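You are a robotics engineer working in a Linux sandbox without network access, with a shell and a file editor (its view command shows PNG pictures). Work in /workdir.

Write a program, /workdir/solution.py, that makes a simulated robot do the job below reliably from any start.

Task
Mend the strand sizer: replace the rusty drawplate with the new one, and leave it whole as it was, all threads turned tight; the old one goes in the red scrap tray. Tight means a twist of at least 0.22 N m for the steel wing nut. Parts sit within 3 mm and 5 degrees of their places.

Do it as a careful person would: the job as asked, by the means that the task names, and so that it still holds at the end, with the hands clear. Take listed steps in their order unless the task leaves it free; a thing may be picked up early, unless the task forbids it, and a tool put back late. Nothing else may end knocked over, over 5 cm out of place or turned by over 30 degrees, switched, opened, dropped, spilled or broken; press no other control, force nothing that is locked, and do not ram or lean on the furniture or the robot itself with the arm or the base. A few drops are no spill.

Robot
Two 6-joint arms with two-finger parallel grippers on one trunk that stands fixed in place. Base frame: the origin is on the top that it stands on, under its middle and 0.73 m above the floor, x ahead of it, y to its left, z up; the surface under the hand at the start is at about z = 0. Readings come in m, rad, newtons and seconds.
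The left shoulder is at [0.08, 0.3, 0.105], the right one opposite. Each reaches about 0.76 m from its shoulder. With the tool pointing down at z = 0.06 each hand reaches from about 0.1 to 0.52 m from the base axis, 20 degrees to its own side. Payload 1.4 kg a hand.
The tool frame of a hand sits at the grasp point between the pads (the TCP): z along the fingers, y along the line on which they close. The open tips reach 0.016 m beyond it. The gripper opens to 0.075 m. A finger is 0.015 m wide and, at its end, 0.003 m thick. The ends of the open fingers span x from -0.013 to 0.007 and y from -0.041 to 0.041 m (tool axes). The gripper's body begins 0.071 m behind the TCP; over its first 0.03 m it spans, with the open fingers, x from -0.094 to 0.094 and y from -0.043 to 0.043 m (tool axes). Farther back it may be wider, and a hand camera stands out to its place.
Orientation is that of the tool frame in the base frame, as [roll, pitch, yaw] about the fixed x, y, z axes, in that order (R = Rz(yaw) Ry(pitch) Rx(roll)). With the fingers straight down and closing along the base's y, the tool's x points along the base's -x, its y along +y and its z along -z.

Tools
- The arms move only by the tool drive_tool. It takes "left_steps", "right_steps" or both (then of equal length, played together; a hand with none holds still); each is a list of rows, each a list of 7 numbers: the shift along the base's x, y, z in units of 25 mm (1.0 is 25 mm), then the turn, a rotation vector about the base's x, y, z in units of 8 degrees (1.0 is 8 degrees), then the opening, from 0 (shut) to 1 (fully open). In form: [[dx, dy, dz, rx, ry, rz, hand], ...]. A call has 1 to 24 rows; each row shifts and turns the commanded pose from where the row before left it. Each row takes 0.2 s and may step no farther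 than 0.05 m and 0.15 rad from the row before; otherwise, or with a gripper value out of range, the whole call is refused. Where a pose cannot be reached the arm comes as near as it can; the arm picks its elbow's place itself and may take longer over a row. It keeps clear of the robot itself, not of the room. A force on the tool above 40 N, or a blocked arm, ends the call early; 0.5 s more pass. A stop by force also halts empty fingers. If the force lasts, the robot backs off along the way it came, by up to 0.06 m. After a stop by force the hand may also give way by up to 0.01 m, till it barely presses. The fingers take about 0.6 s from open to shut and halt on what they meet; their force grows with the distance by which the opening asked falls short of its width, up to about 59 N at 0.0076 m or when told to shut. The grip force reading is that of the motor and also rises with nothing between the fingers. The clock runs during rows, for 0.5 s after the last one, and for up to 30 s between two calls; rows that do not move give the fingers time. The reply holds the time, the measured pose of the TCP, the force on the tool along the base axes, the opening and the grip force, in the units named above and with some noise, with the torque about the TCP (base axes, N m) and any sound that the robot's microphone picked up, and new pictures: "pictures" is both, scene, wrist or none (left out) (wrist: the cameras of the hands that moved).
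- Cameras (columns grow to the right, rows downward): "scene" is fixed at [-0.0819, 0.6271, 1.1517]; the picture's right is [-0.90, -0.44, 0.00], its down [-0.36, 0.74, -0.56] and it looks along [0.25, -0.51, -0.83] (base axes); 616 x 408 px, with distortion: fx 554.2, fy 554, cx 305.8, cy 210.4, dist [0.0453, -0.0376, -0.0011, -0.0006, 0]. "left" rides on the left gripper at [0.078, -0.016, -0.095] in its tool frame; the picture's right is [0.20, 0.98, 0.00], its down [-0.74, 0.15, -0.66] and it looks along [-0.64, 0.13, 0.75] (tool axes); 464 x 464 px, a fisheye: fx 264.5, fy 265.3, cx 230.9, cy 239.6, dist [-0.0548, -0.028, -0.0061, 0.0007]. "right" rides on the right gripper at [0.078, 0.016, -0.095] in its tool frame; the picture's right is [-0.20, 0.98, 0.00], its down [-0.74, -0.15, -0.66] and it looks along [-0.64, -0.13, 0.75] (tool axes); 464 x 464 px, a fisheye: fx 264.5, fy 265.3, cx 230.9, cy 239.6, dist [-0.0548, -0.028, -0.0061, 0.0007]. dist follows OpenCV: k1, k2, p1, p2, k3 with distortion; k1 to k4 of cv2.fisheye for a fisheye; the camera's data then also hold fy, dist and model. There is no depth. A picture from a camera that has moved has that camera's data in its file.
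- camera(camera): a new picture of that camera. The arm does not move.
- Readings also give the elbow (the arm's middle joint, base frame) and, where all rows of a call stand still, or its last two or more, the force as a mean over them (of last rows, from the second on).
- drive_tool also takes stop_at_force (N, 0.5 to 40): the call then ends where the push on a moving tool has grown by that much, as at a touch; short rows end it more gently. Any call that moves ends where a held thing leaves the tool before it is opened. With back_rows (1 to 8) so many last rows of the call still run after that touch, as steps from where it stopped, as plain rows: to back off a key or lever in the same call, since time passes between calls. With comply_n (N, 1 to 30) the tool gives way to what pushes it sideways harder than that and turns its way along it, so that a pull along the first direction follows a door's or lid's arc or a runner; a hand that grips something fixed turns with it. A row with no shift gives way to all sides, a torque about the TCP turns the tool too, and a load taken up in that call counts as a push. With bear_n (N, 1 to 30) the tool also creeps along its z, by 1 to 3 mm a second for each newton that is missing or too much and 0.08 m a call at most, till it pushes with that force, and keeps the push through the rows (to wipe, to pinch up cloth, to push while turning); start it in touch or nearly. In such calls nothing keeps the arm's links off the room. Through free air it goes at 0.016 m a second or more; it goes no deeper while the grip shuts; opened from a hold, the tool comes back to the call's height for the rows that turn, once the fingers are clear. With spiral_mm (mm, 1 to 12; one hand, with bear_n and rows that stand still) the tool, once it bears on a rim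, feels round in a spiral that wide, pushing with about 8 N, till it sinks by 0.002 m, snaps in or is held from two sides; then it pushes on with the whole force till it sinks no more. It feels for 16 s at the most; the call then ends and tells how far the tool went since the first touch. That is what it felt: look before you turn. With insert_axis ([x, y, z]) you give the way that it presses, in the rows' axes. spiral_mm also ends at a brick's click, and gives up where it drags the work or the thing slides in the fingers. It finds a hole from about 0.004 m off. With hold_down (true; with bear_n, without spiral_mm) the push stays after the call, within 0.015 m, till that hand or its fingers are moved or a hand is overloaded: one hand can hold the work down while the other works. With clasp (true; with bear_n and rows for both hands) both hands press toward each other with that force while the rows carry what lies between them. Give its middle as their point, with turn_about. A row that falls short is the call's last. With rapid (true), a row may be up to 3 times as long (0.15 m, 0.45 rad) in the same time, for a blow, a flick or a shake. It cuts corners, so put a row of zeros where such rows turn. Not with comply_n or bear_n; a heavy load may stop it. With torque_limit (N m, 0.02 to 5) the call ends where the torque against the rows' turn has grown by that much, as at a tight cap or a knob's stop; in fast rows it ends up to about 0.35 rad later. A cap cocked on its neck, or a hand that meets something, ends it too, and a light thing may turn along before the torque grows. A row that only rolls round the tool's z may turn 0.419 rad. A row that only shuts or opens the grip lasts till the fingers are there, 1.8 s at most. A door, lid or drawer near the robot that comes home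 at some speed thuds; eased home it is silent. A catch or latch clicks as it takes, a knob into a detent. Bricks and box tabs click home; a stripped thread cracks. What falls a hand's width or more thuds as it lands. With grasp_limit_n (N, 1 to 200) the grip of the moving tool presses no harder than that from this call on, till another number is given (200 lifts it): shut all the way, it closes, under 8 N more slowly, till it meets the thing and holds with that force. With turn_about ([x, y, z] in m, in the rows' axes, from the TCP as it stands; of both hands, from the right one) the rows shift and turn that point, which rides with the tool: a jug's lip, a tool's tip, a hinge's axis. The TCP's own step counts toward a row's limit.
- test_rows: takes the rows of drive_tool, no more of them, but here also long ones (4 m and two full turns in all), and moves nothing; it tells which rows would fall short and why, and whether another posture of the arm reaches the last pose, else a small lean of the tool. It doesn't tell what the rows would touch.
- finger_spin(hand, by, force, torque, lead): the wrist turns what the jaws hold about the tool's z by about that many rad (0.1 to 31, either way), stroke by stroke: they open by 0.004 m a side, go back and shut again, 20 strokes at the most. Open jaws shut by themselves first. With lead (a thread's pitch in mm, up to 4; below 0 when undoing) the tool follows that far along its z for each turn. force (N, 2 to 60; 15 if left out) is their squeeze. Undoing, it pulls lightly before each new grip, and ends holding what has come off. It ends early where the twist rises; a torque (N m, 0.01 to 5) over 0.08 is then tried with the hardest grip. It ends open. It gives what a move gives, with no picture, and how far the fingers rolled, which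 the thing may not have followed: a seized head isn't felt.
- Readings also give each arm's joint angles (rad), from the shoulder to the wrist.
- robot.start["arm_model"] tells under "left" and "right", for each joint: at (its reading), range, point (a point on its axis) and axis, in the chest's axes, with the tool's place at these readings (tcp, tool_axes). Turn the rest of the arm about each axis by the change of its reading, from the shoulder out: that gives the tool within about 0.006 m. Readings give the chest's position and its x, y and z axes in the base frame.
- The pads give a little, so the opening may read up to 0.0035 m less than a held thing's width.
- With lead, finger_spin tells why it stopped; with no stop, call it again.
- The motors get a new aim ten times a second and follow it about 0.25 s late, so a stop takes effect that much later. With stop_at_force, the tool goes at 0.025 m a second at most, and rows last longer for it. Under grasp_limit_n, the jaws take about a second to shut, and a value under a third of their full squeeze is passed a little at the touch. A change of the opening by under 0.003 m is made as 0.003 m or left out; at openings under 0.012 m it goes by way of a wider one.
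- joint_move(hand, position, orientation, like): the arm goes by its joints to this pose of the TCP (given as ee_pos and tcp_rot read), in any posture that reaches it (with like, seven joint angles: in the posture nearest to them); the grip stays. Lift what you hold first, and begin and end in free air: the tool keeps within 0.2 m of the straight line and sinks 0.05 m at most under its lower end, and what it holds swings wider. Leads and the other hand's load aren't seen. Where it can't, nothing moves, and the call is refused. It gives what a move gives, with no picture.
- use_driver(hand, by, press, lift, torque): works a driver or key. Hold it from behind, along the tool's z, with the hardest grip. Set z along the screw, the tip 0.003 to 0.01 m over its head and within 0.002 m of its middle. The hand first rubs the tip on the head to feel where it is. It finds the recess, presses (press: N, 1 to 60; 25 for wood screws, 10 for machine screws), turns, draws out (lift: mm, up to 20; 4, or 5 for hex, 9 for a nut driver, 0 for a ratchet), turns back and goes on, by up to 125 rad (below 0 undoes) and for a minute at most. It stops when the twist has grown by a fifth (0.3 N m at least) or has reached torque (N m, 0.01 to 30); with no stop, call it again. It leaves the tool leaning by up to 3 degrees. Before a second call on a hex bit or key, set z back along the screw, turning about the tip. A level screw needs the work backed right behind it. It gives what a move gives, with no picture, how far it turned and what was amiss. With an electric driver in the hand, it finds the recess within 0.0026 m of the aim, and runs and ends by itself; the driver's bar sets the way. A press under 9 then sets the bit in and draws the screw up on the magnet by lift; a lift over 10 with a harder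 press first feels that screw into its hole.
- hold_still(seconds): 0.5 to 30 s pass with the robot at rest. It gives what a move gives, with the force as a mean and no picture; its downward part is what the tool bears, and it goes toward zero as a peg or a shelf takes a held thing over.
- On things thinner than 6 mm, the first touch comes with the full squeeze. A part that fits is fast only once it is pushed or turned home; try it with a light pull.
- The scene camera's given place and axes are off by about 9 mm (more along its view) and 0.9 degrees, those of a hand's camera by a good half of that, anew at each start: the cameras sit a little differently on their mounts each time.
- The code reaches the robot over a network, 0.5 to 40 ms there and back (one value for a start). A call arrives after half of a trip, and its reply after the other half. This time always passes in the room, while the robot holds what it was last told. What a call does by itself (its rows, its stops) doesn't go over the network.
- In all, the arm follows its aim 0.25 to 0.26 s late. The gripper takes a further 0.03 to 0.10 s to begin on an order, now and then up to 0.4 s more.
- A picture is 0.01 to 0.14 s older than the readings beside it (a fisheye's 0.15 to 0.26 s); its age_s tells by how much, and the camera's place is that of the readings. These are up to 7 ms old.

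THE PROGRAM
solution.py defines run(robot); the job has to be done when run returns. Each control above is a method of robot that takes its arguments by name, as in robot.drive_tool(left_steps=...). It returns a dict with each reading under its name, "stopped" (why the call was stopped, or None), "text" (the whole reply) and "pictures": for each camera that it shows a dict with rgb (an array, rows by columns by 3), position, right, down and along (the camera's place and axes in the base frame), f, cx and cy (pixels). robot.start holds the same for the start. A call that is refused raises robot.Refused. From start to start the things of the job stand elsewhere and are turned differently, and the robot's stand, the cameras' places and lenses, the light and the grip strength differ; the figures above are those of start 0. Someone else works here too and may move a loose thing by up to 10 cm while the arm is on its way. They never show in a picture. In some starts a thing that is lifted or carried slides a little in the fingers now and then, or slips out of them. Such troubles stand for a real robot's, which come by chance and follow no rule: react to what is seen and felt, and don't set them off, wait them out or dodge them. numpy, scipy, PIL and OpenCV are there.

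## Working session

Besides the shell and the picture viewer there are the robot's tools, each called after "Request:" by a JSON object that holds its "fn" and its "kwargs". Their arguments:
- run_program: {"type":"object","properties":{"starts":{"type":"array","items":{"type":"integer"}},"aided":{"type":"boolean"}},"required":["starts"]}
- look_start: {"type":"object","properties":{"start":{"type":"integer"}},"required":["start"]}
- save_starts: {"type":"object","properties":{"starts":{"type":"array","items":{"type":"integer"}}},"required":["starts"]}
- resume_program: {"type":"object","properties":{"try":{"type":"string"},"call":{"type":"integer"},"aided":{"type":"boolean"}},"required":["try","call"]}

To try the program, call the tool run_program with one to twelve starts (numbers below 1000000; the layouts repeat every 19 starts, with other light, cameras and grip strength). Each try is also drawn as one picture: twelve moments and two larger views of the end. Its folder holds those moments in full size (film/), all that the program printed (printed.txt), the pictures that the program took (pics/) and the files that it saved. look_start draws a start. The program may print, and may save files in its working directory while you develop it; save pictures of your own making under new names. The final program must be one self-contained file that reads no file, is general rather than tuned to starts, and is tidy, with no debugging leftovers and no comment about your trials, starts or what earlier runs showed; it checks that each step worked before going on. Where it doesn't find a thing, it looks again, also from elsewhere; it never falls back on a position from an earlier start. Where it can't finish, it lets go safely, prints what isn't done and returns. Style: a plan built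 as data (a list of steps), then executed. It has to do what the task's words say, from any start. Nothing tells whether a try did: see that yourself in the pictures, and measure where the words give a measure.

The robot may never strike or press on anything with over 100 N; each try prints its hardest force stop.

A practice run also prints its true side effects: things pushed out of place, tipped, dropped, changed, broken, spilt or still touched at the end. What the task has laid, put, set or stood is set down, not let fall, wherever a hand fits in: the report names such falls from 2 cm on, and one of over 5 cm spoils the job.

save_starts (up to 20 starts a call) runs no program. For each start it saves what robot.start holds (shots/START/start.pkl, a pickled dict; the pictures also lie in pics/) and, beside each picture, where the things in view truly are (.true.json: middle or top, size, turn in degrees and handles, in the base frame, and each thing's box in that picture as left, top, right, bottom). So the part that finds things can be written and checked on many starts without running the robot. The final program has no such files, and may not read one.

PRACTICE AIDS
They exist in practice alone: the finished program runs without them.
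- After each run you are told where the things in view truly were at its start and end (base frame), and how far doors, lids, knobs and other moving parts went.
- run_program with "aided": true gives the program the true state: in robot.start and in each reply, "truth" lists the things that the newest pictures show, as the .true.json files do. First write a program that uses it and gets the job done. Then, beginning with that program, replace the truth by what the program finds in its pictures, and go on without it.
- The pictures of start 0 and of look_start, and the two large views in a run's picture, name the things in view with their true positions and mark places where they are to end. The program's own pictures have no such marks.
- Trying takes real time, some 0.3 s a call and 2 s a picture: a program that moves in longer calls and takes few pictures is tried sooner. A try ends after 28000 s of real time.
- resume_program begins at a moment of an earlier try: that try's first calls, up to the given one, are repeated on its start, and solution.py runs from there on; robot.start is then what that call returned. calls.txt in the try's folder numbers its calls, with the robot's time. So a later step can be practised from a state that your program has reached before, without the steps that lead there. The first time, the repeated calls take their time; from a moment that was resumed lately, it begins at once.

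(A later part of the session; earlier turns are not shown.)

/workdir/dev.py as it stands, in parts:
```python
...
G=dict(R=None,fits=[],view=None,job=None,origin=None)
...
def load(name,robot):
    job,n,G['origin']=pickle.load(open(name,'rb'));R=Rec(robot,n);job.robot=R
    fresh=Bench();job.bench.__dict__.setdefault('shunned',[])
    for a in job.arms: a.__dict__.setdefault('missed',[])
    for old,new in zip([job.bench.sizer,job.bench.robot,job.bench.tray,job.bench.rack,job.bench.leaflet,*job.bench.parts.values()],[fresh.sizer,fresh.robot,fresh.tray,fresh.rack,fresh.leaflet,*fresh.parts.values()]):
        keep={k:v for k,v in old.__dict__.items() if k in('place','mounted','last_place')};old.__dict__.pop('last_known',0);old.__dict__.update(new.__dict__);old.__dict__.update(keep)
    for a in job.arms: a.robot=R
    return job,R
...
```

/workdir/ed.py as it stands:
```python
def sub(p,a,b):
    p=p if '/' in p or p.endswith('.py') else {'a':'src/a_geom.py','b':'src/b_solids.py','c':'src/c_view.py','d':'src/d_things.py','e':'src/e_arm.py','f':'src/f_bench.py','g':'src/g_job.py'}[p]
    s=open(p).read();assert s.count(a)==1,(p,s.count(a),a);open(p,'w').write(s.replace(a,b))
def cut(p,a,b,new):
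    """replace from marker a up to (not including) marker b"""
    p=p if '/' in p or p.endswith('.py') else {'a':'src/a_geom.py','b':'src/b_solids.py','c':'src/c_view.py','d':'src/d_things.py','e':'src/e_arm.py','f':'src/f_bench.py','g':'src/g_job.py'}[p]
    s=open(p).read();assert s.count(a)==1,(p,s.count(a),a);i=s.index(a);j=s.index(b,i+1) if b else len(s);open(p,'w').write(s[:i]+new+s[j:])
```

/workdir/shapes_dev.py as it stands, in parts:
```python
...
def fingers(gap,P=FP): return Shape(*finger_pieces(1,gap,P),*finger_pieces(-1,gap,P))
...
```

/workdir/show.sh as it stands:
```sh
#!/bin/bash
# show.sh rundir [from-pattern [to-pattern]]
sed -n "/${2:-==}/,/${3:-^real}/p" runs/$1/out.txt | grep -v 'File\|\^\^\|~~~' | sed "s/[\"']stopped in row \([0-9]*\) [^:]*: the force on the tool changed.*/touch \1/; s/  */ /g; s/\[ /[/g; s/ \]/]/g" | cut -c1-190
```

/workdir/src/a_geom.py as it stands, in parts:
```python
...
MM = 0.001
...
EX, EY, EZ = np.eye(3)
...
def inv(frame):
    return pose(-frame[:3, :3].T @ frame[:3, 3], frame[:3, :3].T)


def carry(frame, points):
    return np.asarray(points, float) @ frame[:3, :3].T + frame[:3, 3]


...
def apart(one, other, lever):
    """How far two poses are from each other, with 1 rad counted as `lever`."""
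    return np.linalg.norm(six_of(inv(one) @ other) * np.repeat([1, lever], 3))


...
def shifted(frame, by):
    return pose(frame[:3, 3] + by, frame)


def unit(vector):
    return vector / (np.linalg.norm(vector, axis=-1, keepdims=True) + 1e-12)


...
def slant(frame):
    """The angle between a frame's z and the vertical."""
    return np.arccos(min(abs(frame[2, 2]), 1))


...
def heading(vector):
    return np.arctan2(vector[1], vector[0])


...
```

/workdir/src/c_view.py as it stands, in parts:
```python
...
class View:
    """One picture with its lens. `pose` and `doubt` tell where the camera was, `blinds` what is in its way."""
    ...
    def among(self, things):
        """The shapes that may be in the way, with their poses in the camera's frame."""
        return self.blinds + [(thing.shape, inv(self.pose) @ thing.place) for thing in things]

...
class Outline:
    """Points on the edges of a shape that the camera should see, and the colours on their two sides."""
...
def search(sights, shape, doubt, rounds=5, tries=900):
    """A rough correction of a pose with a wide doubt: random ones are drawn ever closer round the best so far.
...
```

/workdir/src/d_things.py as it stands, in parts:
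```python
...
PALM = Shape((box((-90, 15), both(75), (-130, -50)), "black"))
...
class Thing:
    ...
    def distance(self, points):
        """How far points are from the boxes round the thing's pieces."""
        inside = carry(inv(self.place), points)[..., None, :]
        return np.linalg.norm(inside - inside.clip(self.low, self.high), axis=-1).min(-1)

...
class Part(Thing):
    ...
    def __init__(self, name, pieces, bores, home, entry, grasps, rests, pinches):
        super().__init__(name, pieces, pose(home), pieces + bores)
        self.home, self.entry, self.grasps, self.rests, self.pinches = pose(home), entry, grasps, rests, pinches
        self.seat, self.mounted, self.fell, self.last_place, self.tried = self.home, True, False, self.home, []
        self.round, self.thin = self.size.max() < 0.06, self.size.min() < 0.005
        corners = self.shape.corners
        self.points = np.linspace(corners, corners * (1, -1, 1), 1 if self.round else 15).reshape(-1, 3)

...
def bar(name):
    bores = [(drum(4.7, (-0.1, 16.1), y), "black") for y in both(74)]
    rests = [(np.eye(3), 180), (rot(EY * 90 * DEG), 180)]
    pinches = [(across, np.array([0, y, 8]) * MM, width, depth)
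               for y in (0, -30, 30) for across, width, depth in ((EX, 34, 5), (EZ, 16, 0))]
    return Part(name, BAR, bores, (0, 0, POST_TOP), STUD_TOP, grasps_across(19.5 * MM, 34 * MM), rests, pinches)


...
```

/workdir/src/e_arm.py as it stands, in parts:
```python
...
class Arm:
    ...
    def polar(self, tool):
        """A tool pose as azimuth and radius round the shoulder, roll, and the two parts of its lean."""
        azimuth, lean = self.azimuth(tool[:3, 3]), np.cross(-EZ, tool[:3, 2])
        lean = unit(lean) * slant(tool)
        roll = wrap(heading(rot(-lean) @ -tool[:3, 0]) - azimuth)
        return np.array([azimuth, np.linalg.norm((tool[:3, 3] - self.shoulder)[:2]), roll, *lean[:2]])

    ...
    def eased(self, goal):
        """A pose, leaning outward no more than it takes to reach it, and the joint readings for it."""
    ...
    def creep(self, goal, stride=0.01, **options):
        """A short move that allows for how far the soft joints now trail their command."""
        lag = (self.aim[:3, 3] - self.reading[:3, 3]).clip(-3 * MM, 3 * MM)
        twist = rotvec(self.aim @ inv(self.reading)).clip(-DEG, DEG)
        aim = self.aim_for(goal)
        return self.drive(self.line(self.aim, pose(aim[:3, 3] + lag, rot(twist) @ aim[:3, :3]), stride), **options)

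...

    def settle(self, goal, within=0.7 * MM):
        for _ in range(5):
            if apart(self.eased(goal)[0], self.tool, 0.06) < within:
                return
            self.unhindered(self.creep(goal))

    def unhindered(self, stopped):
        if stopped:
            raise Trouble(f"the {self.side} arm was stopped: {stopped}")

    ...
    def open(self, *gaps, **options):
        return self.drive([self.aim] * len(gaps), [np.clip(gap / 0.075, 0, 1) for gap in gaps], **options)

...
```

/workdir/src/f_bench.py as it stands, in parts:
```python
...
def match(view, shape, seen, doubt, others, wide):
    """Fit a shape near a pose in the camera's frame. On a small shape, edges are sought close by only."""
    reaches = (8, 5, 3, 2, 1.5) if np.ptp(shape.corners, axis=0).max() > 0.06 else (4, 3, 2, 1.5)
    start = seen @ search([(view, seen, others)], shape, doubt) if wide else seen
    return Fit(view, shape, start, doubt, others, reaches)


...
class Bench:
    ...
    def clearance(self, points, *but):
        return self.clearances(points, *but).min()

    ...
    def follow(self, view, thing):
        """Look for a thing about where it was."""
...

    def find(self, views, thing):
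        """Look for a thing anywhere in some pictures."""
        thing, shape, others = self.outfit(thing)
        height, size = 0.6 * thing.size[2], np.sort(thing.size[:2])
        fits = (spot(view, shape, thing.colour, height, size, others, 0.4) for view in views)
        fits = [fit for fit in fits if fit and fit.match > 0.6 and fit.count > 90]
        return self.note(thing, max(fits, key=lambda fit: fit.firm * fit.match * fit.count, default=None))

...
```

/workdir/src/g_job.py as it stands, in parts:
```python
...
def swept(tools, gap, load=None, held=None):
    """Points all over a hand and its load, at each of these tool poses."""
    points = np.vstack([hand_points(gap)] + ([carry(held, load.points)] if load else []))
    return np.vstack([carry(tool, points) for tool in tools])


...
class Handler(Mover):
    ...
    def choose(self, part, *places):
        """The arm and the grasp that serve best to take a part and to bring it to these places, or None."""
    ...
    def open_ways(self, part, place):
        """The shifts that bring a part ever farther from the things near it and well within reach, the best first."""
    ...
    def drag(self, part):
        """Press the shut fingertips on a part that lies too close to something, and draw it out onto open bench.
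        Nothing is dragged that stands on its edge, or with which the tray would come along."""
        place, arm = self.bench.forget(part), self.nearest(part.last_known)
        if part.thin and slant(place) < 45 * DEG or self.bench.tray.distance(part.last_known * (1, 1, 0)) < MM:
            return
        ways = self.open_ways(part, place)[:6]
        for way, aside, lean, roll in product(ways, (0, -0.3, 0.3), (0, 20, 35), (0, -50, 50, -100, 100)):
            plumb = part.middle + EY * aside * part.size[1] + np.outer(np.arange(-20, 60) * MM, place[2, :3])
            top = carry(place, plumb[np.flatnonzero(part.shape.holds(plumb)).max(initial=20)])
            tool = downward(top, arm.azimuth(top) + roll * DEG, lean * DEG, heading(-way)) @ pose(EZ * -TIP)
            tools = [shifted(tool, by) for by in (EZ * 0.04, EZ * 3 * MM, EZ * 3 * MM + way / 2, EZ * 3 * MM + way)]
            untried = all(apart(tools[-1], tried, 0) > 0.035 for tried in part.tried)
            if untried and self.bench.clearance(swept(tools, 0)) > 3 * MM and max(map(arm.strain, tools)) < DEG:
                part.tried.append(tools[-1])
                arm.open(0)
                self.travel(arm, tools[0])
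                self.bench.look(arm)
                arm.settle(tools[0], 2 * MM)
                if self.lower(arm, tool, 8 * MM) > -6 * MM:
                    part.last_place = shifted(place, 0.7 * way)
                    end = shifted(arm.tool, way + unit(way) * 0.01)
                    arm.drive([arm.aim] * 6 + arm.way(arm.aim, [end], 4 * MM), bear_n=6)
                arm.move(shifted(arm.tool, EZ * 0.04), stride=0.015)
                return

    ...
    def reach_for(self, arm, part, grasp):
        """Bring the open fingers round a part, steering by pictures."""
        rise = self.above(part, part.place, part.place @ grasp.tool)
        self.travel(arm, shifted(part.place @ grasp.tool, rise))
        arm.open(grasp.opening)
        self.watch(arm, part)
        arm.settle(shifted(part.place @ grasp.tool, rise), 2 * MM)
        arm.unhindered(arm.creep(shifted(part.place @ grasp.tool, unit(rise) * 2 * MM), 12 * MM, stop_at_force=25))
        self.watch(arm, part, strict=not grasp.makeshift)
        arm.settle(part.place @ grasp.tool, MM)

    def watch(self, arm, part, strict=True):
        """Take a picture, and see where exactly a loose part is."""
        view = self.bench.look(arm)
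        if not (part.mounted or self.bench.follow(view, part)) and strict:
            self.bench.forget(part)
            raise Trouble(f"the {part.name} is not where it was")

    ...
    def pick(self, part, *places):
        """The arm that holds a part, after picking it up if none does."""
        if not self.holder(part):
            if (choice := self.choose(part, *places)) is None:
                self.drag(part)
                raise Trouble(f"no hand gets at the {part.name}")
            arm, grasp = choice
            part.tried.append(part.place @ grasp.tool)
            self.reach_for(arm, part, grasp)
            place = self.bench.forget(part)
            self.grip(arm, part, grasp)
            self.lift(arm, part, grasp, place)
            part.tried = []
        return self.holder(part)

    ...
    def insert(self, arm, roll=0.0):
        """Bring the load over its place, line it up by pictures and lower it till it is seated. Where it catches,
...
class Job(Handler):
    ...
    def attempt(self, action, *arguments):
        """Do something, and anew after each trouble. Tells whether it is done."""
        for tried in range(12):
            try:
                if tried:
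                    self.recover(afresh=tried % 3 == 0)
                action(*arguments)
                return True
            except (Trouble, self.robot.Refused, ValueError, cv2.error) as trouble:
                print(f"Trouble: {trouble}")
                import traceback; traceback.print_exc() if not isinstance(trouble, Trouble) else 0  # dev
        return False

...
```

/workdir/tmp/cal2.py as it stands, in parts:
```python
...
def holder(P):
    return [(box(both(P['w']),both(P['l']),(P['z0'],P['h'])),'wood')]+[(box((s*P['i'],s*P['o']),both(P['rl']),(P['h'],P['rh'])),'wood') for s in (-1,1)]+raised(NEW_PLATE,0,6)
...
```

```bash
cd /workdir && cat dev.py; grep -h "^ settle" runs/038_start*/out.txt | python3 -c "
import sys,re,numpy as np
F=[]
for l in sys.stdin:
    m=re.search(r'F \[([^\]]*)\]',l)
    F.append((np.linalg.norm([float(x) for x in m.group(1).split()]),l.strip()))
F.sort()
print(len(F),np.percentile([f for f,_ in F],[50,90,95,98,99]))
for f,l in F[-30:]: print(round(f,1),re.sub(' +',' ',l)[:150])
"
```

```text
"""dev harness: runs PLAN steps with checkpoints, logs and overlays"""
from dv import *
import os, traceback, g_job, f_bench, c_view
from g_job import *
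SKIP=('left_','right_','chest','clock','right joints','left joints','stops so','taken')
class Rec:
    def __init__(s,robot,n0=0): s.robot=robot;s.start=robot.start;s.Refused=robot.Refused;s.log=[('start',{},robot.start)];s.truth=robot.start.get('truth');s.n=n0;s.clock=0
    def __getattr__(s,n):
        def f(**k):
            r=getattr(s.robot,n)(**k);s.n+=1;s.log.append((n,k,{a:b for a,b in r.items() if a!='pictures' or KEEP}));s.clock=r.get('clock',s.clock)
            if r.get('truth'): s.truth=r['truth']
            ex=[l for l in r['text'].split('\n') if l and not l.startswith(SKIP)]
            if ex and n!='camera' and 'every row is in reach' not in r['text']: print('   !',s.n,[e[:95] for e in ex])
            return r
        return f
KEEP=False
G=dict(R=None,fits=[],view=None,job=None,origin=None)
_fit=Fit.__init__
def fit_init(self,view,*a,**k):
    _fit(self,view,*a,**k);self.view=view;G['fits'].append(self)
Fit.__init__=fit_init
def flush():
    v=G['view']
    if v is None: return
    im=canvas(v,2);best={}
    for f in G['fits']:
        if f.view is v and hasattr(f,'good'):
            k=len(f.outline.view.size)*0+f.nplanes
            if k not in best or f.match>=best[k].match: best[k]=f
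    for f in best.values(): drawfit(im,f)
    cv2.imwrite(f'v{v.n:04d}.jpg',label(im,f'{v.n} '+' '.join(f'{f.match:.2f}/{f.count}' for f in best.values())))
    G['fits']=[];G['view']=None
def fit_init2(self,view,shape,*a,**k):
    self.nplanes=len(shape.planes);fit_init(self,view,shape,*a,**k)
Fit.__init__=fit_init2
_pic=Arm.picture
def picture(self):
    flush();r=self.robot.camera(camera=self.side)['pictures'][self.side];v=View(r);v.n=G['R'].n;G['view']=v;v.shot=r;return v
Arm.picture=picture
_sv=Mover.scene_view
def scene_view(self):
    flush();v=_sv(self);v.n=G['R'].n;G['view']=v;return v
Mover.scene_view=scene_view
_look=Bench.look
def look(self,arm,**k):
    t0=arm.tool;h0=arm.held;v=_look(self,arm,**k)
    s=f'  look {v.n} {arm.side} tool {arm.tool[:3,3]*1000} located {getattr(v,"located",None)} jump {np.r_[(arm.tool-t0)[:3,3]*1000,np.degrees(rotvec(arm.tool@inv(t0)))]}'
    if arm.load: s+=f'\n       felt {getattr(v,"felt",None)} held {arm.held[:3,3]*1000} change {mmdeg(six_of(inv(h0)@arm.held))} at {mmdeg(six_of(arm.tool@arm.held))}'
    print(s);truth()
    os.makedirs('views',exist_ok=True)
    pickle.dump(dict(shot=v.shot,pose=v.pose,doubt=v.doubt,hand=arm.hand,gap=arm.gap,side=arm.side,load=arm.load and arm.load.name,held=arm.held,
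        places={t.name:t.place for t in self.things()},mounted={p.name:p.mounted for p in self.parts.values()},truth=G['R'].truth,origin=G['origin']),open(f'views/{v.n:04d}.pkl','wb'))
    return v
Bench.look=look
def truth():
    R=G['R']
    if not R.truth: return
    if G['origin'] is None:
        c=[t['centre'] for t in R.truth if t['name']=='green clamp bar']
        if c: G['origin']=np.array([c[0][0],c[0][1],0])
    if G['origin'] is None: return
    now={(t['name'][-9:],*np.round((np.array(t['centre'])-G['origin'])*1000).astype(int).tolist(),t['yaw'],t['tilt']) for t in R.truth if 'centre' in t}
    seen=G.setdefault('seen',set());new=now-seen;seen|=now
    if new: print('       truth',sorted(new))
def traced(cls,name,show=lambda s,a,r:''):
    old=getattr(cls,name);static=isinstance(cls.__dict__[name],staticmethod)
    def f(self,*a,**k):
        r=old(*a,**k) if static else old(self,*a,**k)
        if G['R']: print(f'  {name} #{G["R"].n} t={G["R"].clock}',show(self,a,r))
        return r
    setattr(cls,name,f)
def st(arm): return f'tool {arm.tool[:3,3]*1000} roll {np.degrees(arm.polar(arm.tool)[2]):.0f} lag {(arm.reading-arm.aim)[:3,3]*1000} F {arm.force} Tz {arm.torque[2]:.2f} gap {arm.gap*1000:.1f}'
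traced(Handler,'open_ways',lambda s,a,r:f'{[(w[:2]*1000).round().tolist() for w in r[:4]]}')
traced(Handler,'drag',lambda s,a,r:' '.join(st(x) for x in s.arms if not x.resting))
traced(Handler,'choose',lambda s,a,r:r and f'{a[0].name} {r[0].side} {r[1].tool[:3,3]*1000} w {r[1].width*1000:.0f}/{r[1].opening*1000:.0f} makeshift {r[1].makeshift:.2f} lean {np.degrees(slant(a[0].place@r[1].tool)):.0f} roll {np.degrees(r[0].polar(a[0].place@r[1].tool)[2]):.0f}')
traced(Handler,'parking',lambda s,a,r:f'{a[1].name} {mmdeg(six_of(r))}')
traced(Handler,'lower',lambda s,a,r:f'above {r*1000:.1f} '+st(a[0]))
traced(Handler,'lift',lambda s,a,r:st(a[0]))
traced(Mover,'go',lambda s,a,r:st(a[0]))
traced(Job,'stroke',lambda s,a,r:f'{r} z {a[1].place[2,3]*1000:.1f} '+st(a[0]))
traced(Job,'comes_off',lambda s,a,r:f'{r} '+st(a[0]))
traced(Job,'tighten',lambda s,a,r:st(a[0]))
traced(Arm,'settle',lambda s,a,r:f'miss {apart(s.eased(a[0])[0],s.tool,.06)*1000:.1f} '+st(s))
for nm in ('follow','find','follow_nut','seated'): traced(Bench,nm,lambda s,a,r:f'{a[1].name} {r} '+(f'{mmdeg(six_of(a[1].place))}' if a[1].place is not None else ''))
def where(p): return f'{p.place[:3,3]*1000} tilt {np.degrees(np.arccos(p.place[2,2].clip(-1,1))):.0f}' if p.place is not None else None
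traced(Bench,'identify',lambda s,a,r:f'{a[1].name} near {a[2][0][:3,3]*1000} {r} merit {s.last[0]:.2f} {where(a[1])}')
traced(Bench,'oddities',lambda s,a,r:f'view {getattr(a[0],"n",0)} '+' '.join(f'{m*1e6:.0f}@{(p*1000).round()}' for m,p in r))
traced(Handler,'release',lambda s,a,r:st(a[0]))
traced(Handler,'square_up',lambda s,a,r:st(a[0]))
traced(Handler,'grip',lambda s,a,r:st(a[0]))
def save(job,name):
    rs=[(a,a.robot,a.reply) for a in job.arms];R=job.robot;job.robot=None
    for a,_,r in rs: a.robot=None;a.reply={k:v for k,v in r.items() if k!='pictures'}
    pickle.dump((job,R.n,G['origin']),open(name,'wb'));job.robot=R
    for a,_,r in rs: a.robot=R;a.reply=r
def load(name,robot):
    job,n,G['origin']=pickle.load(open(name,'rb'));R=Rec(robot,n);job.robot=R
    fresh=Bench();job.bench.__dict__.setdefault('shunned',[])
    for a in job.arms: a.__dict__.setdefault('missed',[])
    for old,new in zip([job.bench.sizer,job.bench.robot,job.bench.tray,job.bench.rack,job.bench.leaflet,*job.bench.parts.values()],[fresh.sizer,fresh.robot,fresh.tray,fresh.rack,fresh.leaflet,*fresh.parts.values()]):
        keep={k:v for k,v in old.__dict__.items() if k in('place','mounted','last_place')};old.__dict__.pop('last_known',0);old.__dict__.update(new.__dict__);old.__dict__.update(keep)
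    for a in job.arms: a.robot=R
    return job,R
def run_steps(robot,first=0,last=99,ck=None,extra=None,before=None):
    sys.stdout=open('out.txt','w',buffering=1);t0=time.time()
    if ck: job,R=load(f'/workdir/runs/{ck}/ck{first}.pkl',robot)
    else: R=Rec(robot);job=None
    G['R']=R;truth()
    try:
        job=job or Job(R)
        if extra: extra(job,R)
        else:
          for i,(step,name) in list(enumerate(PLAN))[first:last]:
            print(f'== {i} {step} {name} call {R.n} t={R.clock} real {time.time()-t0:.0f}')
            if before: before(job,i)
            if not job.attempt(getattr(job,step),*([job.bench.parts[name]] if name else [])):
                print('GAVE UP',i,step,name,file=sys.__stdout__);print('GAVE UP')
                job.attempt(job.let_go);break
            if before: before(job,-1)
            save(job,f'ck{i+1}.pkl')
    except Exception as e:
        traceback.print_exc(file=sys.stdout);print('FAILED',repr(e),file=sys.__stdout__)
    finally:
        flush();print('real',time.time()-t0,'cpu',time.process_time());pickle.dump(R.log,open('log.pkl','wb'));sys.stdout=sys.__stdout__
        if job and before: before(job,-1)
        if job: save(job,'end.pkl')Traceback (most recent call last):
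  File "<string>", line 8, in <module>
    print(len(F),np.percentile([f for f,_ in F],[50,90,95,98,99]))
                 ~~~~~~~~~~~~~^^^^^^^^^^^^^^^^^^^^^^^^^^^^^^^^^^^
    return _quantile_unchecked(
        a, q, axis, out, overwrite_input, method, keepdims, weights)
    return _ureduce(a,
                    func=_quantile_ureduce_func,
    ...<5 lines>...
                    overwrite_input=overwrite_input,
                    method=method)
    r = func(a, **kwargs)
    result = _quantile(arr,
                       quantiles=q,
    ...<2 lines>...
                       out=out,
                       weights=wgt)
    slices_having_nans = np.isnan(arr[-1, ...])
                                  ~~~^^^^^^^^^
IndexError: index -1 is out of bounds for axis 0 with size 0
```

```bash
cd /workdir && ls runs | sed 's/_start.*//' | uniq -c | tail -12; grep -H "^  settle" runs/03*_start*/out.txt | python3 -c "
import sys,re,numpy as np
F=[]
for l in sys.stdin:
    m=re.search(r'F \[([^\]]*)\]',l)
    F.append((np.linalg.norm([float(x) for x in m.group(1).split()]),l.strip()))
F.sort()
print(len(F),np.percentile([f for f,_ in F],[50,90,95,98,99]))
for f,l in F[-45:]: print(round(f,1),re.sub(' +',' ',l)[5:170])
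"
```

```text
     12 027
      1 028
      1 029
     12 030
      1 031
      1 032
      1 033
     12 034
     12 035
     12 036
     12 037
     12 038
960 [1.29693846 2.65856656 3.38726838 4.4710042  7.82381742]
3.5 038_start198/out.txt: settle #422 t=709.8 miss 0.9 tool [ -0.5 74.31 150.83] roll -0 lag [0.6 0.9 0.2] F [-0.9 3. -1.5] Tz -0.00 gap 20.8
3.5 030_start136/out.txt: settle #640 t=1005.6 miss 0.8 tool [99.04 48.77 19.09] roll 31 lag [ 2.1 0.2 -3.4] F [-2.31 -2.59 -0.3 ] Tz -0.06 gap 38.9
3.5 038_start191/out.txt: settle #216 t=399.6 miss 0.6 tool [-109.97 -0.1 33.67] roll 13 lag [-1.3 -0.3 1.7] F [-0.71 -3.4 -0.4 ] Tz -0.03 gap 33.3
3.5 038_start190/out.txt: settle #491 t=821.7 miss 0.8 tool [ 98.04 -69.51 19.21] roll 24 lag [ 0.2 -1.7 -1.2] F [1.13 3.09 1.3 ] Tz -0.01 gap 39.8
3.5 030_start142/out.txt: settle #307 t=525.2 miss 1.0 tool [ -1.14 -17.62 136.45] roll 33 lag [ 0.8 1.3 -2. ] F [ 1.78 3.01 -0.6 ] Tz 0.01 gap 2.2
3.6 038_start198/out.txt: settle #248 t=465.9 miss 0.9 tool [ 0.55 -0.57 74.56] roll -31 lag [ 0.7 -0.4 0.3] F [-1.2 3.1 -1.3] Tz -0.05 gap 23.7
3.6 030_start148/out.txt: settle #178 t=313.7 miss 1.6 tool [-89.76 179.64 32.38] roll 43 lag [ 1.5 -0.8 -1.3] F [-0.84 -2.99 -1.8 ] Tz 0.01 gap 20.7
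3.7 030_start141/out.txt: settle #561 t=914.6 miss 2.0 tool [108.53 -82.39 47.4 ] roll 33 lag [-0.2 -2.5 -0.7] F [-2.7 -2.41 -0.7 ] Tz 0.00 gap 39.4
3.7 030_start136/out.txt: settle #357 t=605.5 miss 1.3 tool [ -1.21 14.5 133.14] roll -26 lag [ 1.9 -0.9 -2.1] F [ 2.49 -2.71 0.5 ] Tz -0.03 gap 2.0
3.7 038_start192/out.txt: settle #190 t=345.6 miss 0.8 tool [ 0.66 -73.92 114.05] roll 38 lag [ 1.2 -1.5 -0.4] F [-1.97 -2.72 -1.6 ] Tz 0.04 gap 43.1
3.7 030_start141/out.txt: settle #467 t=768.5 miss 1.0 tool [ -0.16 73.48 151.41] roll -1 lag [-0.4 -0.2 -0.8] F [-1.91 2.8 -1.6 ] Tz 0.04 gap 20.7
3.8 030_start148/out.txt: settle #628 t=1146.4 miss 0.3 tool [ -0.83 -2.47 136.91] roll 40 lag [-1.8 -2.2 -1.4] F [-1.62 -1.58 -3. ] Tz -0.00 gap 2.1
3.8 038_start198/out.txt: settle #285 t=531.7 miss 0.9 tool [ 0.03 0.27 137.24] roll 40 lag [ 0.6 0.4 -0.4] F [-1.1 -2. -3. ] Tz -0.02 gap 1.9
3.8 038_start184/out.txt: settle #240 t=428.5 miss 1.5 tool [ -2.15 244.95 81.44] roll 22 lag [ 0.1 0. -0.4] F [-0.53 -2.69 -2.6 ] Tz -0.03 gap 1.9
3.8 038_start192/out.txt: settle #449 t=760.1 miss 0.9 tool [ 0.08 -74.01 151.33] roll 0 lag [-0.5 2.2 2.4] F [-1.88 -2.12 -2.5 ] Tz -0.02 gap 20.8
3.8 038_start195/out.txt: settle #460 t=832.4 miss 1.8 tool [ 99.24 -82.43 46.64] roll 25 lag [0.9 0.9 0.9] F [3.2 2. 0.3] Tz -0.00 gap 39.5
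3.8 038_start198/out.txt: settle #447 t=736.2 miss 1.0 tool [113.64 26.65 20.14] roll -6 lag [ 0. 0.5 -0.5] F [ 2.6 -2.8 -0.3] Tz -0.04 gap 39.0
3.8 030_start142/out.txt: settle #296 t=516.5 miss 0.3 tool [ -0.63 -16.89 136.99] roll 33 lag [-0.1 1.1 -0.9] F [-0.39 -2.5 -2.9 ] Tz -0.03 gap 2.2
3.9 030_start137/out.txt: settle #351 t=662.9 miss 0.5 tool [138.82 192.26 15.8 ] roll -90 lag [ 0.6 -0.5 1.8] F [-0.01 -0.5 3.9 ] Tz -0.05 gap 75.0
3.9 030_start165/out.txt: settle #344 t=632.1 miss 0.4 tool [-61.7 -17.14 39.79] roll -39 lag [-0.9 0.4 1.2] F [-0.59 -1.7 3.5 ] Tz -0.04 gap 75.1
4.2 030_start137/out.txt: settle #109 t=221.3 miss 0.7 tool [ -41.24 -120.2 41.68] roll -29 lag [-0.5 -0.1 -0. ] F [ 1.07 -2.61 3.1 ] Tz -0.04 gap 40.0
4.2 038_start193/out.txt: settle #387 t=658.4 miss 0.2 tool [ -0.06 14.8 134.19] roll -27 lag [ 0.7 -1.3 -1.7] F [-2.18 2.82 -2.3 ] Tz 0.00 gap 2.1
4.2 030_start142/out.txt: settle #210 t=393.3 miss 1.0 tool [ -0.35 -73.64 115.28] roll 38 lag [-0.3 -2.4 -0.7] F [-2.68 -2.82 -1.7 ] Tz -0.03 gap 43.2
4.3 030_start136/out.txt: settle #604 t=938.9 miss 2.0 tool [100.55 -71.71 21.17] roll -60 lag [-1.1 -2.3 0.2] F [ 3.09 -3.01 0.4 ] Tz 0.00 gap 40.3
4.4 030_start144/out.txt: settle #248 t=511.4 miss 1.7 tool [ -4.3 259.04 79.01] roll 14 lag [ 0.6 1.8 -1.9] F [ 0.59 4.4 -0.3 ] Tz 0.00 gap 2.1
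4.5 030_start136/out.txt: settle #362 t=609.5 miss 1.0 tool [ -0.78 13.45 137.53] roll -26 lag [-0.3 0.1 -0.4] F [-0.89 3. -3.2 ] Tz 0.01 gap 2.0
4.7 038_start195/out.txt: settle #495 t=895.9 miss 0.8 tool [ 92.51 -25.01 44.23] roll 27 lag [1.3 2.3 1.4] F [-3.1 -3.5 -0.6] Tz 0.01 gap 32.2
4.7 038_start184/out.txt: settle #392 t=652.1 miss 0.9 tool [-88.45 229.63 20.19] roll 72 lag [-0.1 -1.3 1.7] F [-0.72 -2.09 4.2 ] Tz 0.03 gap 39.7
4.8 030_start146/out.txt: settle #253 t=446.4 miss 1.6 tool [ -3.08 245. 81.02] roll 22 lag [ 0. 0.5 -0.8] F [-1.25 -3.72 -2.7 ] Tz -0.03 gap 1.8
4.8 030_start142/out.txt: settle #429 t=683.8 miss 0.6 tool [139.37 -50.15 17.73] roll -20 lag [-3.3 2.4 0.1] F [ 3.52 -3.28 -0.2 ] Tz -0.02 gap 42.1
5.0 030_start144/out.txt: settle #329 t=651.7 miss 1.0 tool [ 21.73 -385.96 20.61] roll 0 lag [-0.9 -2.4 0.7] F [ 1.61 -1.8 4.4 ] Tz 0.00 gap 42.3
5.4 030_start136/out.txt: settle #339 t=585.8 miss 0.3 tool [-31.48 15.22 74.07] roll -22 lag [ 1.7 -0.6 0.1] F [ 0.5 -1. 5.3] Tz -0.01 gap 5.9
5.6 038_start193/out.txt: settle #337 t=585.5 miss 0.8 tool [ 158.58 -269.86 17.33] roll 1 lag [ 1.9 -1.2 1.3] F [-0.1 -0.2 5.6] Tz 0.01 gap 63.9
5.7 030_start137/out.txt: settle #327 t=600.8 miss 0.8 tool [-146.39 -75.19 27.38] roll 17 lag [-1.5 -0.8 2. ] F [-1.22 -1.68 5.3 ] Tz 0.00 gap 64.0
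6.1 038_start191/out.txt: settle #349 t=672.5 miss 1.0 tool [ 69.76 -236.01 21.6 ] roll -75 lag [0.5 0.6 1.3] F [-0.3 0. 6.1] Tz 0.04 gap 63.6
10.3 038_start200/out.txt: settle #356 t=648.6 miss 1.6 tool [ -45.06 -185.54 33.37] roll 61 lag [-1.8 -0.8 1.8] F [-2.82 1.98 9.7 ] Tz 0.05 gap 74.5
10.6 038_start200/out.txt: settle #365 t=657.8 miss 2.0 tool [ -44.48 -186.58 33.03] roll 62 lag [ 1.7 -4.5 3.3] F [-2. 0.28 10.4 ] Tz 0.04 gap 63.7
11.1 038_start200/out.txt: settle #333 t=599.6 miss 6.7 tool [ -42.98 -180.75 20.54] roll -115 lag [6.8 8. 5.2] F [-2.1 0.58 10.9 ] Tz 0.06 gap 74.9
13.3 030_start144/out.txt: settle #475 t=891.1 miss 0.9 tool [ -70.8 -363.85 19.95] roll -10 lag [ 1.2 -2.4 2.3] F [ 1.5 -1.6 13.1] Tz 0.00 gap 40.2
13.7 030_start134/out.txt: settle #347 t=661.9 miss 2.5 tool [ 73.25 -13.44 30.48] roll 46 lag [ 3.7 -3.4 5.2] F [ 3.8 0.49 13.2 ] Tz 0.08 gap 63.9
18.1 038_start200/out.txt: settle #389 t=679.9 miss 3.2 tool [ -42.94 -186.81 31.98] roll 62 lag [ 5.3 -4.6 3. ] F [-5.01 1.56 17.3 ] Tz 0.04 gap 64.0
21.1 038_start200/out.txt: settle #377 t=669.2 miss 4.6 tool [ -48.76 -186.6 31.81] roll 61 lag [-7.4 -4. 2.1] F [-8.74 4.23 18.7 ] Tz 0.08 gap 74.2
23.5 038_start200/out.txt: settle #302 t=537.0 miss 1.2 tool [ -45.23 -186.96 20.1 ] roll 65 lag [-4.1 1.5 0.8] F [ -9.9 -11.78 17.8 ] Tz 0.99 gap 74.5
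26.2 038_start200/out.txt: settle #458 t=796.8 miss 3.4 tool [ -64.7 -175.84 15.22] roll 59 lag [-5.6 -4.9 3.8] F [ 1.02 -2.99 26. ] Tz 0.02 gap 63.7
27.2 038_start200/out.txt: settle #401 t=690.7 miss 2.7 tool [ -47.68 -187.4 30.87] roll 61 lag [-5.2 -4.4 1.2] F [-8.75 6.23 25. ] Tz 0.11 gap 74.5
```

```bash
cd /workdir && export OMP_NUM_THREADS=1 OPENBLAS_NUM_THREADS=1 && cat > tmp/q196.py <<'E'
import sys; sys.path.insert(0,'/workdir')
import dev
from dev import *
class Dummy: start={};Refused=KeyError
job,R=dev.load('runs/038_start196/end.pkl',Dummy())
b=job.bench;bar=b.parts['clamp bar']
print(b.robot.place[:3,3],bar.place[:3,3],np.degrees(heading(bar.place[:3,1])))
print('bar-robot',b.robot.distance(carry(bar.place,bar.points)).min())
for a in job.arms:
    for m in a.missed:
        print(a.side,carry(inv(b.robot.place),m[:3,3])*1000,np.degrees(a.polar(m)[2]).round(),np.degrees(slant(m)).round(),'clear',(b.robot.distance(swept([m],.055)).min()*1000).round(1))
E
timeout 100 python3 tmp/q196.py; ./show.sh 038_start196 "== 8" | grep -v "choose\|Trouble" | head -50; grep -n "meet the robot" runs/038_start196/calls.txt | head -3; python3 - <<'E'
import pickle
L=pickle.load(open('/workdir/runs/038_start196/log.pkl','rb'))
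for i,(n,k,r) in enumerate(L):
    if 'out of reach' in r.get('text',''):
        print(i,[l for l in r['text'].split('\n') if 'reach' in l][0][:420],r['left_ee_pos' if 'left_steps' in k else 'right_ee_pos'],r['left_tcp_rot' if 'left_steps' in k else 'right_tcp_rot'])
E
```

```text
[-0.22  0.03 -0.  ] [-0.17 -0.01  0.  ] 66.76822830250698
bar-robot 0.0
left [ 60.28 -49.94  40.96] -23.0 5.0 clear 0.0
left [ 41.5  -75.89  23.18] -21.0 15.0 clear 4.3
left [ 46.5  -71.8   43.34] -21.0 30.0 clear 0.0
left [ 55.07 -54.51  43.09] -20.0 21.0 clear 0.0
left [ 41.15 -81.59  22.25] -18.0 19.0 clear 0.0
left [ 45.58 -72.36  44.51] -21.0 30.0 clear 0.0
right [ 49.38 -81.39  17.74] -27.0 41.0 clear 0.0
right [ 42.89 -80.8   43.34] -28.0 15.0 clear 0.0
right [ 67.3  -22.57  42.93] -22.0 15.0 clear 0.0
right [ 40.67 -83.71  44.38] -29.0 40.0 clear 4.1
right [ 67.57 -20.45  41.27] -21.0 31.0 clear 0.0
right [ 42.86 -79.39  44.28] -28.0 0.0 clear 0.0
== 8 put_on clamp bar call 302 t=595.3 real 1990
 go #304 t=605.0 tool [38.93 -296.51 165.88] roll 0 lag [-0.7 -1.9 0.2] F [1.9 0.59 0.9] Tz 0.01 gap 23.9
 ! 306 ['left hand out of reach, approached as far as the arm can: row 4 (row 4: the arm would meet the ']
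 go #310 t=633.7 tool [34.32 366.59 164.7] roll 1 lag [-0.3 -3.4 -0.2] F [-2.3 -0.49 -1.4] Tz 0.03 gap 74.9
 go #312 t=638.8 tool [-175.74 -50.36 42.38] roll -28 lag [0.4 -1.1 1.2] F [-0.8 0.3 0.4] Tz -0.01 gap 23.9
 look 314 right tool [-175.1 -51.36 41.71] located True jump [0.43 -0.27 0.48 -0.21 -0.3 0.14]
 follow #314 t=639.7 clamp bar True [-159.14 -14.51 -0.11 -0. -0. -23.51]
 settle #317 t=642.5 miss 1.8 tool [-174.18 -49.79 41.65] roll -28 lag [-2.4 -4.6 0.] F [-0. -0.1 0.4] Tz 0.01 gap 54.9
 ! 318 ['right hand out of reach, approached as far as the arm can: row 1 (row 1: the arm would meet the']
 go #322 t=654.8 tool [38.89 -294.46 164.7] roll -0 lag [-0.5 0.1 -0.3] F [0.8 0.4 0.1] Tz 0.00 gap 74.9
 go #324 t=668.8 tool [-170.78 -48.03 41.58] roll -22 lag [1.5 -3.5 0.2] F [-0.5 0.8 0.1] Tz -0.01 gap 74.9
 look 326 left tool [-172.77 -46.41 39.57] located True jump [-1.6 1.2 -1.5 0.28 0.32 0.1]
 follow #326 t=669.8 clamp bar True [-164.5 -14.17 1.86 -0. -0. -23.18]
 settle #327 t=671.2 miss 1.4 tool [-176.45 -44.73 42.59] roll -21 lag [2. -3.4 -1.2] F [0.1 -1.7 -0.4] Tz -0.00 gap 55.1
 ! 328 ['left hand out of reach, approached as far as the arm can: row 2 (row 2: the arm would meet the ']
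 ! 332 ['left hand out of reach, approached as far as the arm can: row 2 (row 2: the arm would meet the ']
 ! 336 ['left hand out of reach, approached as far as the arm can: row 1 (row 1: the arm would meet the ']
 go #340 t=716.4 tool [35.67 369.19 164.22] roll 0 lag [0.8 -1.3 -0.7] F [1.8 1.7 0.] Tz 0.01 gap 74.9
 ! 343 ['right hand out of reach, approached as far as the arm can: row 5 (row 5: the arm would meet the']
 ! 347 ['right hand out of reach, approached as far as the arm can: row 1 (row 1: the arm would meet the']
 go #351 t=744.4 tool [38.31 -295. 165.1] roll -0 lag [-1. -0.2 0.1] F [1.3 0.8 1.3] Tz -0.03 gap 74.9
 go #353 t=763.1 tool [-178.59 -49.4 43.11] roll -18 lag [0.4 -1.5 -0.2] F [0.92 5.7 -0.4] Tz 0.02 gap 74.9
 look 355 left tool [-180.16 -48.91 41.37] located True jump [-0.95 1.04 -0.98 0.27 0.25 0.08]
 follow #355 t=764.0 clamp bar True [-165.21 -14.68 2.88 0. -0. -23.23]
 settle #356 t=765.4 miss 0.8 tool [-179.42 -47.85 44.03] roll -17 lag [0. -1.4 -1.4] F [0.19 -2.4 0.9] Tz -0.03 gap 55.1
 ! 357 ['left hand out of reach, approached as far as the arm can: row 2 (row 2: the arm would meet the ']
 go #361 t=783.2 tool [34.93 372.05 164.38] roll -1 lag [-0.2 0.9 -0.9] F [0.5 0.2 0.9] Tz -0.02 gap 74.9
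 ! 363 ['right hand out of reach, approached as far as the arm can: row 4 (row 4: the arm would meet the']
 ! 368 ['right hand out of reach, approached as far as the arm can: row 3 (row 3: the arm would meet the']
 ! 372 ['right hand out of reach, approached as far as the arm can: row 3 (row 3: the arm would meet the']
 go #376 t=820.0 tool [39.82 -295.79 163.6] roll 0 lag [0.5 -1. -1.4] F [1. -0.4 1.8] Tz 0.04 gap 74.9
 ! 378 ['left hand out of reach, approached as far as the arm can: row 4 (row 4: the arm would meet the ']
GAVE UP
 go #382 t=836.4 tool [37.73 373.62 164.36] roll -1 lag [2.9 3.1 -0.8] F [-0.5 0.4 -0.1] Tz -0.03 gap 74.9
real 2564.136636734009 cpu 231.995405776
306 left hand out of reach, approached as far as the arm can: row 4 (row 4: the arm would meet the robot's body; short by 0.024 m and 0.035 rad) [0.0569, -0.0566, 0.0651] [-3.088, -0.018, 1.225]
318 right hand out of reach, approached as far as the arm can: row 1 (row 1: the arm would meet the robot's body; short by 0.012 m and 0.0 rad) [0.039, -0.0764, 0.0528] [3.063, 0.733, -2.061]
328 left hand out of reach, approached as far as the arm can: row 2 (row 2: the arm would meet the robot's body; short by 0.009 m and 0.0 rad) [0.0452, -0.0839, 0.0316] [-3.093, -0.213, 1.229]
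332 left hand out of reach, approached as far as the arm can: row 2 (row 2: the arm would meet the robot's body; short by 0.007 m and 0.0 rad) [0.0465, -0.0831, 0.0583] [-3.077, 0.59, 1.227]
336 left hand out of reach, approached as far as the arm can: row 1 (row 1: the arm would meet the robot's body; short by 0.005 m and 0.017 rad) [0.0519, -0.0564, 0.072] [3.028, -0.231, 1.309]
343 right hand out of reach, approached as far as the arm can: row 5 (row 5: the arm would meet the robot's body; short by 0.028 m and 0.0 rad) [0.0394, -0.0686, 0.0803] [3.1, 0.309, -2.032]
347 right hand out of reach, approached as far as the arm can: row 1 (row 1: the arm would meet the robot's body; short by 0.016 m and 0.0 rad) [0.0693, -0.0119, 0.1098] [3.127, -0.18, -1.998]
357 left hand out of reach, approached as far as the arm can: row 2 (row 2: the arm would meet the robot's body; short by 0.011 m and 0.017 rad) [0.0429, -0.0886, 0.0307] [3.04, -0.236, 1.3]
363 right hand out of reach, approached as far as the arm can: row 4 (row 4: the arm would meet the robot's body; short by 0.009 m and 0.0 rad) [0.0332, -0.0762, 0.063] [3.058, 0.74, -2.063]
368 right hand out of reach, approached as far as the arm can: row 3 (row 3: the arm would meet the robot's body; short by 0.007 m and 0.035 rad) [0.0704, -0.01, 0.105] [2.979, -0.26, -1.934]
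372 right hand out of reach, approached as far as the arm can: row 3 (row 3: the arm would meet the robot's body; short by 0.017 m and 0.0 rad) [0.0395, -0.0681, 0.091] [3.123, 0.051, -2.016]
378 left hand out of reach, approached as far as the arm can: row 4 (row 4: the arm would meet the robot's body; short by 0.005 m and 0.0 rad) [0.0453, -0.084, 0.0567] [-3.075, 0.58, 1.222]
```

```bash
cd /workdir && export OMP_NUM_THREADS=1 OPENBLAS_NUM_THREADS=1 && python3 - <<'E'
from ed import *
sub('e','''    def settle(self, goal, within=0.7 * MM):
        for _ in range(5):
            if apart(self.eased(goal)[0], self.tool, 0.06) < within:
                return
''','''    def settle(self, goal, within=0.7 * MM):
        """Correct the tool's pose till it is close to a goal, or bears on something."""
        before = self.force
        for _ in range(5):
            if apart(self.eased(goal)[0], self.tool, 0.06) < within or np.linalg.norm(self.force - before) > 9:
                return
''')
sub('d','''        self.seat, self.mounted, self.fell, self.last_place, self.tried = self.home, True, False, self.home, []
''','''        self.seat, self.mounted, self.fell, self.last_place = self.home, True, False, self.home
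        self.tried, self.tries = [], 0
''')
sub('f','''    def find(self, views, thing):''','''    def hidden(self, view, part):
        """Whether other things stand between the camera and most of a part."""
        seen, bare = (len(Outline(view, part.shape, inv(view.pose) @ part.place, view.among(things)).points)
                      for things in (self.things(self.rack, part), []))
        return seen < bare / 2

    def hemmed_in(self, part):
        return not part.mounted and self.clearance(carry(part.place, part.points), part) < 25 * MM

    def find(self, views, thing):''')
sub('g','''        if not (part.mounted or self.bench.follow(view, part)) and strict:
''','''        if not (part.mounted or self.bench.follow(view, part) or self.bench.hidden(view, part)) and strict:
''')
sub('g','''        arm.unhindered(arm.creep(shifted(part.place @ grasp.tool, unit(rise) * 2 * MM), 12 * MM, stop_at_force=25))
        self.watch(arm, part, strict=not grasp.makeshift)
''','''        stride, force = (3 * MM, 18) if grasp.makeshift else (12 * MM, 25)
        arm.unhindered(arm.creep(shifted(part.place @ grasp.tool, unit(rise) * 2 * MM), stride, stop_at_force=force))
        self.watch(arm, part, strict=not grasp.makeshift)
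''')
sub('g','''        """The arm that holds a part, after picking it up if none does."""
        if not self.holder(part):
            if (choice := self.choose(part, *places)) is None:
''','''        """The arm that holds a part, after picking it up if none does. Where it is hemmed in, each third try is
        to drag it out."""
        if not self.holder(part):
            part.tries += 1
            if part.tries % 3 == 0 and self.bench.hemmed_in(part) or (choice := self.choose(part, *places)) is None:
''')
sub('g','''            part.tried = []
''','''            part.tried, part.tries = [], 0
''')
sub('g','for tried in range(12):','for tried in range(16):')
E
cat > tmp/qdrag.py <<'E'
import sys; sys.path.insert(0,'/workdir')
import dev
from dev import *
class Dummy: start={};Refused=KeyError
class Stop(Exception): pass
d,name=sys.argv[1:3]
job,R=dev.load(f'runs/{d}/end.pkl',Dummy())
b=job.bench;p=b.parts[name]
if p.place is None: p.place=p.last_place
place=p.place
print(place[:3,3]*1000,'hemmed',b.hemmed_in(p))
for a in job.arms:
    a.open=lambda *a,**k:None
    if len(sys.argv)>3: a.missed=a.missed[:1]
def travel(arm,t):
    print(arm.side,'base',carry(inv(b.robot.place),t[:3,3])*1000,'in part',carry(inv(place),t[:3,3])*1000,'roll',np.degrees(arm.polar(t)[2]).round(),'lean',np.degrees(slant(t)).round(),'clear robot',(b.robot.distance(swept([shifted(t,-EZ*.037)],0)).min()*1000).round(1),'way',(p.tried[-1]-t)[:2,3]*1000)
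    raise Stop
job.travel=travel
G['R']=None
for k in range(3):
    p.place=place;t0=time.time()
    try: job.drag(p);print('none')
    except Stop: pass
    print(round(time.time()-t0,1),'s')
E
timeout 300 python3 tmp/qdrag.py 038_start196 "clamp bar" few; timeout 300 python3 tmp/qdrag.py 038_start194 "right collar";timeout 300 python3 tmp/qdrag.py 038_start200 "new plate"
```

```text
[-165.21  -14.68    2.88] hemmed True
right base [ 60.41 -49.7   73.51] in part [ 4.87  2.09 70.57] roll 1.0 lean 20.0 clear robot 4.2 way [40.  0.]
0.2 s
right base [  33.1  -100.23   74.46] in part [  0.   -55.14  71.5 ] roll -50.0 lean 0.0 clear robot 5.5 way [40.  0.]
0.2 s
right base [82.41  0.86 73.51] in part [ 4.87 57.23 70.57] roll 1.0 lean 20.0 clear robot 26.1 way [40.  0.]
0.2 s
[-38.27 -76.68  22.09] hemmed True
right base [241.82 -62.48  91.84] in part [ 0.  -0.  69.6] roll 100.0 lean 0.0 clear robot 102.4 way [-40.   0.]
0.1 s
right base [241.82 -62.48  91.84] in part [ 0.  -0.  69.6] roll 100.0 lean 0.0 clear robot 102.4 way [-69.28  40.  ]
0.1 s
right base [241.82 -62.48  91.84] in part [ 0.  -0.  69.6] roll 100.0 lean 0.0 clear robot 102.4 way [-80.   0.]
0.2 s
[ -81.31 -207.     10.24] hemmed True
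right base [ 206.63 -242.06   69.06] in part [-56.31   0.44  32.16] roll 0.0 lean 0.0 clear robot 12.6 way [-20.    34.64]
0.2 s
right base [ 203.16 -204.45   68.38] in part [-55.54  38.12  29.63] roll -52.0 lean 20.0 clear robot 67.7 way [-20.    34.64]
0.2 s
right base [ 207.51 -275.05   68.8 ] in part [-56.31 -32.56  32.16] roll -50.0 lean 0.0 clear robot 24.8 way [-34.64  20.  ]
0.2 s
```

```bash
cd /workdir && export OMP_NUM_THREADS=1 OPENBLAS_NUM_THREADS=1 && python3 - <<'E'
from ed import *
sub('g','''        ways = self.open_ways(part, place)[:6]
        for way, aside, lean, roll in product(ways, (0, -0.3, 0.3), (0, 20, 35), (0, -50, 50, -100, 100)):
''','''        ways, rolls = self.open_ways(part, place)[:6], (0, -50, 50, -100, 100)
        for berth, way, aside, lean, roll in product((12 * MM, 3 * MM), ways, (0, -0.3, 0.3), (0, 20, 35), rolls):
''')
sub('g','self.bench.clearance(swept(tools, 0)) > 3 * MM and max','self.bench.clearance(swept(tools, 0)) > berth and max')
E
timeout 300 python3 tmp/qdrag.py 038_start196 "clamp bar" few; timeout 300 python3 tmp/qdrag.py 038_start194 "right collar";timeout 300 python3 tmp/qdrag.py 038_start200 "new plate"
cat > tmp/qhid.py <<'E'
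import sys; sys.path.insert(0,'/workdir')
import dev,glob
from dev import *
class Dummy: start={};Refused=KeyError
d=sys.argv[1]
job,R=dev.load(f'runs/{d}/end.pkl',Dummy());b=job.bench;G['R']=None
import re
for l in open(f'runs/{d}/out.txt'):
    m=re.match(r'  follow #(\d+) t=\S+ (.*) (True|False)',l)
    if not m or m.group(2) not in b.parts: continue
    try: p=pickle.load(open(f'runs/{d}/views/{int(m.group(1)):04d}.pkl','rb'))
    except FileNotFoundError: continue
    v=View(p['shot']);v.pose,v.doubt,v.blinds=p['pose'],p['doubt'],[(fingers(p['gap']),p['hand']),(PALM,p['hand'])]
    for t in (b.tray,b.rack,b.leaflet,*b.parts.values()): t.place=p['places'].get(t.name)
    if b.parts[m.group(2)].place is None: continue
    print(m.group(1),m.group(2),m.group(3),'hidden',b.hidden(v,b.parts[m.group(2)]))
E
timeout 300 python3 tmp/qhid.py 038_start194; timeout 300 python3 tmp/qhid.py 038_start190
```

```text
[-165.21  -14.68    2.88] hemmed True
right base [  33.1  -100.23   74.46] in part [  0.   -55.14  71.5 ] roll -100.0 lean 0.0 clear robot 24.1 way [40.  0.]
0.2 s
right base [81.69 -1.79 73.51] in part [ 5.26 54.52 70.57] roll 1.0 lean 20.0 clear robot 26.0 way [ 34.64 -20.  ]
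0.4 s
right base [81.71  3.52 73.51] in part [ 3.17 59.39 70.57] roll 1.0 lean 20.0 clear robot 26.2 way [34.64 20.  ]
0.3 s
[-38.27 -76.68  22.09] hemmed True
right base [236.52 -62.5   90.91] in part [-4.11 -3.35 68.67] roll 49.0 lean 20.0 clear robot 69.5 way [-40.   0.]
0.2 s
right base [237.21 -59.85  90.91] in part [-5.23 -0.85 68.67] roll 49.0 lean 20.0 clear robot 86.1 way [-69.28  40.  ]
0.2 s
right base [237.24 -65.15  90.91] in part [-1.88 -4.96 68.67] roll 50.0 lean 20.0 clear robot 77.3 way [-69.28 -40.  ]
0.4 s
[ -81.31 -207.     10.24] hemmed True
right base [ 206.63 -242.06   69.06] in part [-56.31   0.44  32.16] roll -50.0 lean 0.0 clear robot 35.6 way [-20.    34.64]
0.2 s
right base [ 203.16 -204.45   68.38] in part [-55.54  38.12  29.63] roll -52.0 lean 20.0 clear robot 67.7 way [-20.    34.64]
0.2 s
right base [ 207.51 -275.05   68.8 ] in part [-56.31 -32.56  32.16] roll -50.0 lean 0.0 clear robot 24.8 way [-34.64  20.  ]
0.2 s
88 right wing nut True hidden False
157 left wing nut True hidden False
180 left collar True hidden False
202 right collar True hidden False
225 clamp bar True hidden False
276 rusty plate True hidden False
282 new plate True hidden False
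285 new plate True hidden False
317 clamp bar True hidden False
320 clamp bar True hidden False
349 right collar True hidden False
352 right collar True hidden False
389 right collar False hidden True
423 right collar False hidden True
457 right collar False hidden True
491 right collar False hidden True
529 right collar False hidden True
563 right collar False hidden True
597 right collar False hidden True
635 right collar False hidden True
670 right collar False hidden True
708 right collar False hidden True
743 right collar False hidden True
86 right wing nut True hidden False
153 left wing nut True hidden False
175 left collar True hidden False
198 right collar True hidden False
222 clamp bar True hidden False
249 rusty plate True hidden False
255 new plate True hidden False
257 new plate True hidden False
291 clamp bar True hidden False
294 clamp bar True hidden False
329 right collar True hidden False
331 right collar True hidden False
358 left collar True hidden False
360 left collar True hidden False
385 left wing nut False hidden False
413 left wing nut True hidden False
415 left wing nut True hidden False
488 right wing nut True hidden False
490 right wing nut True hidden False
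```

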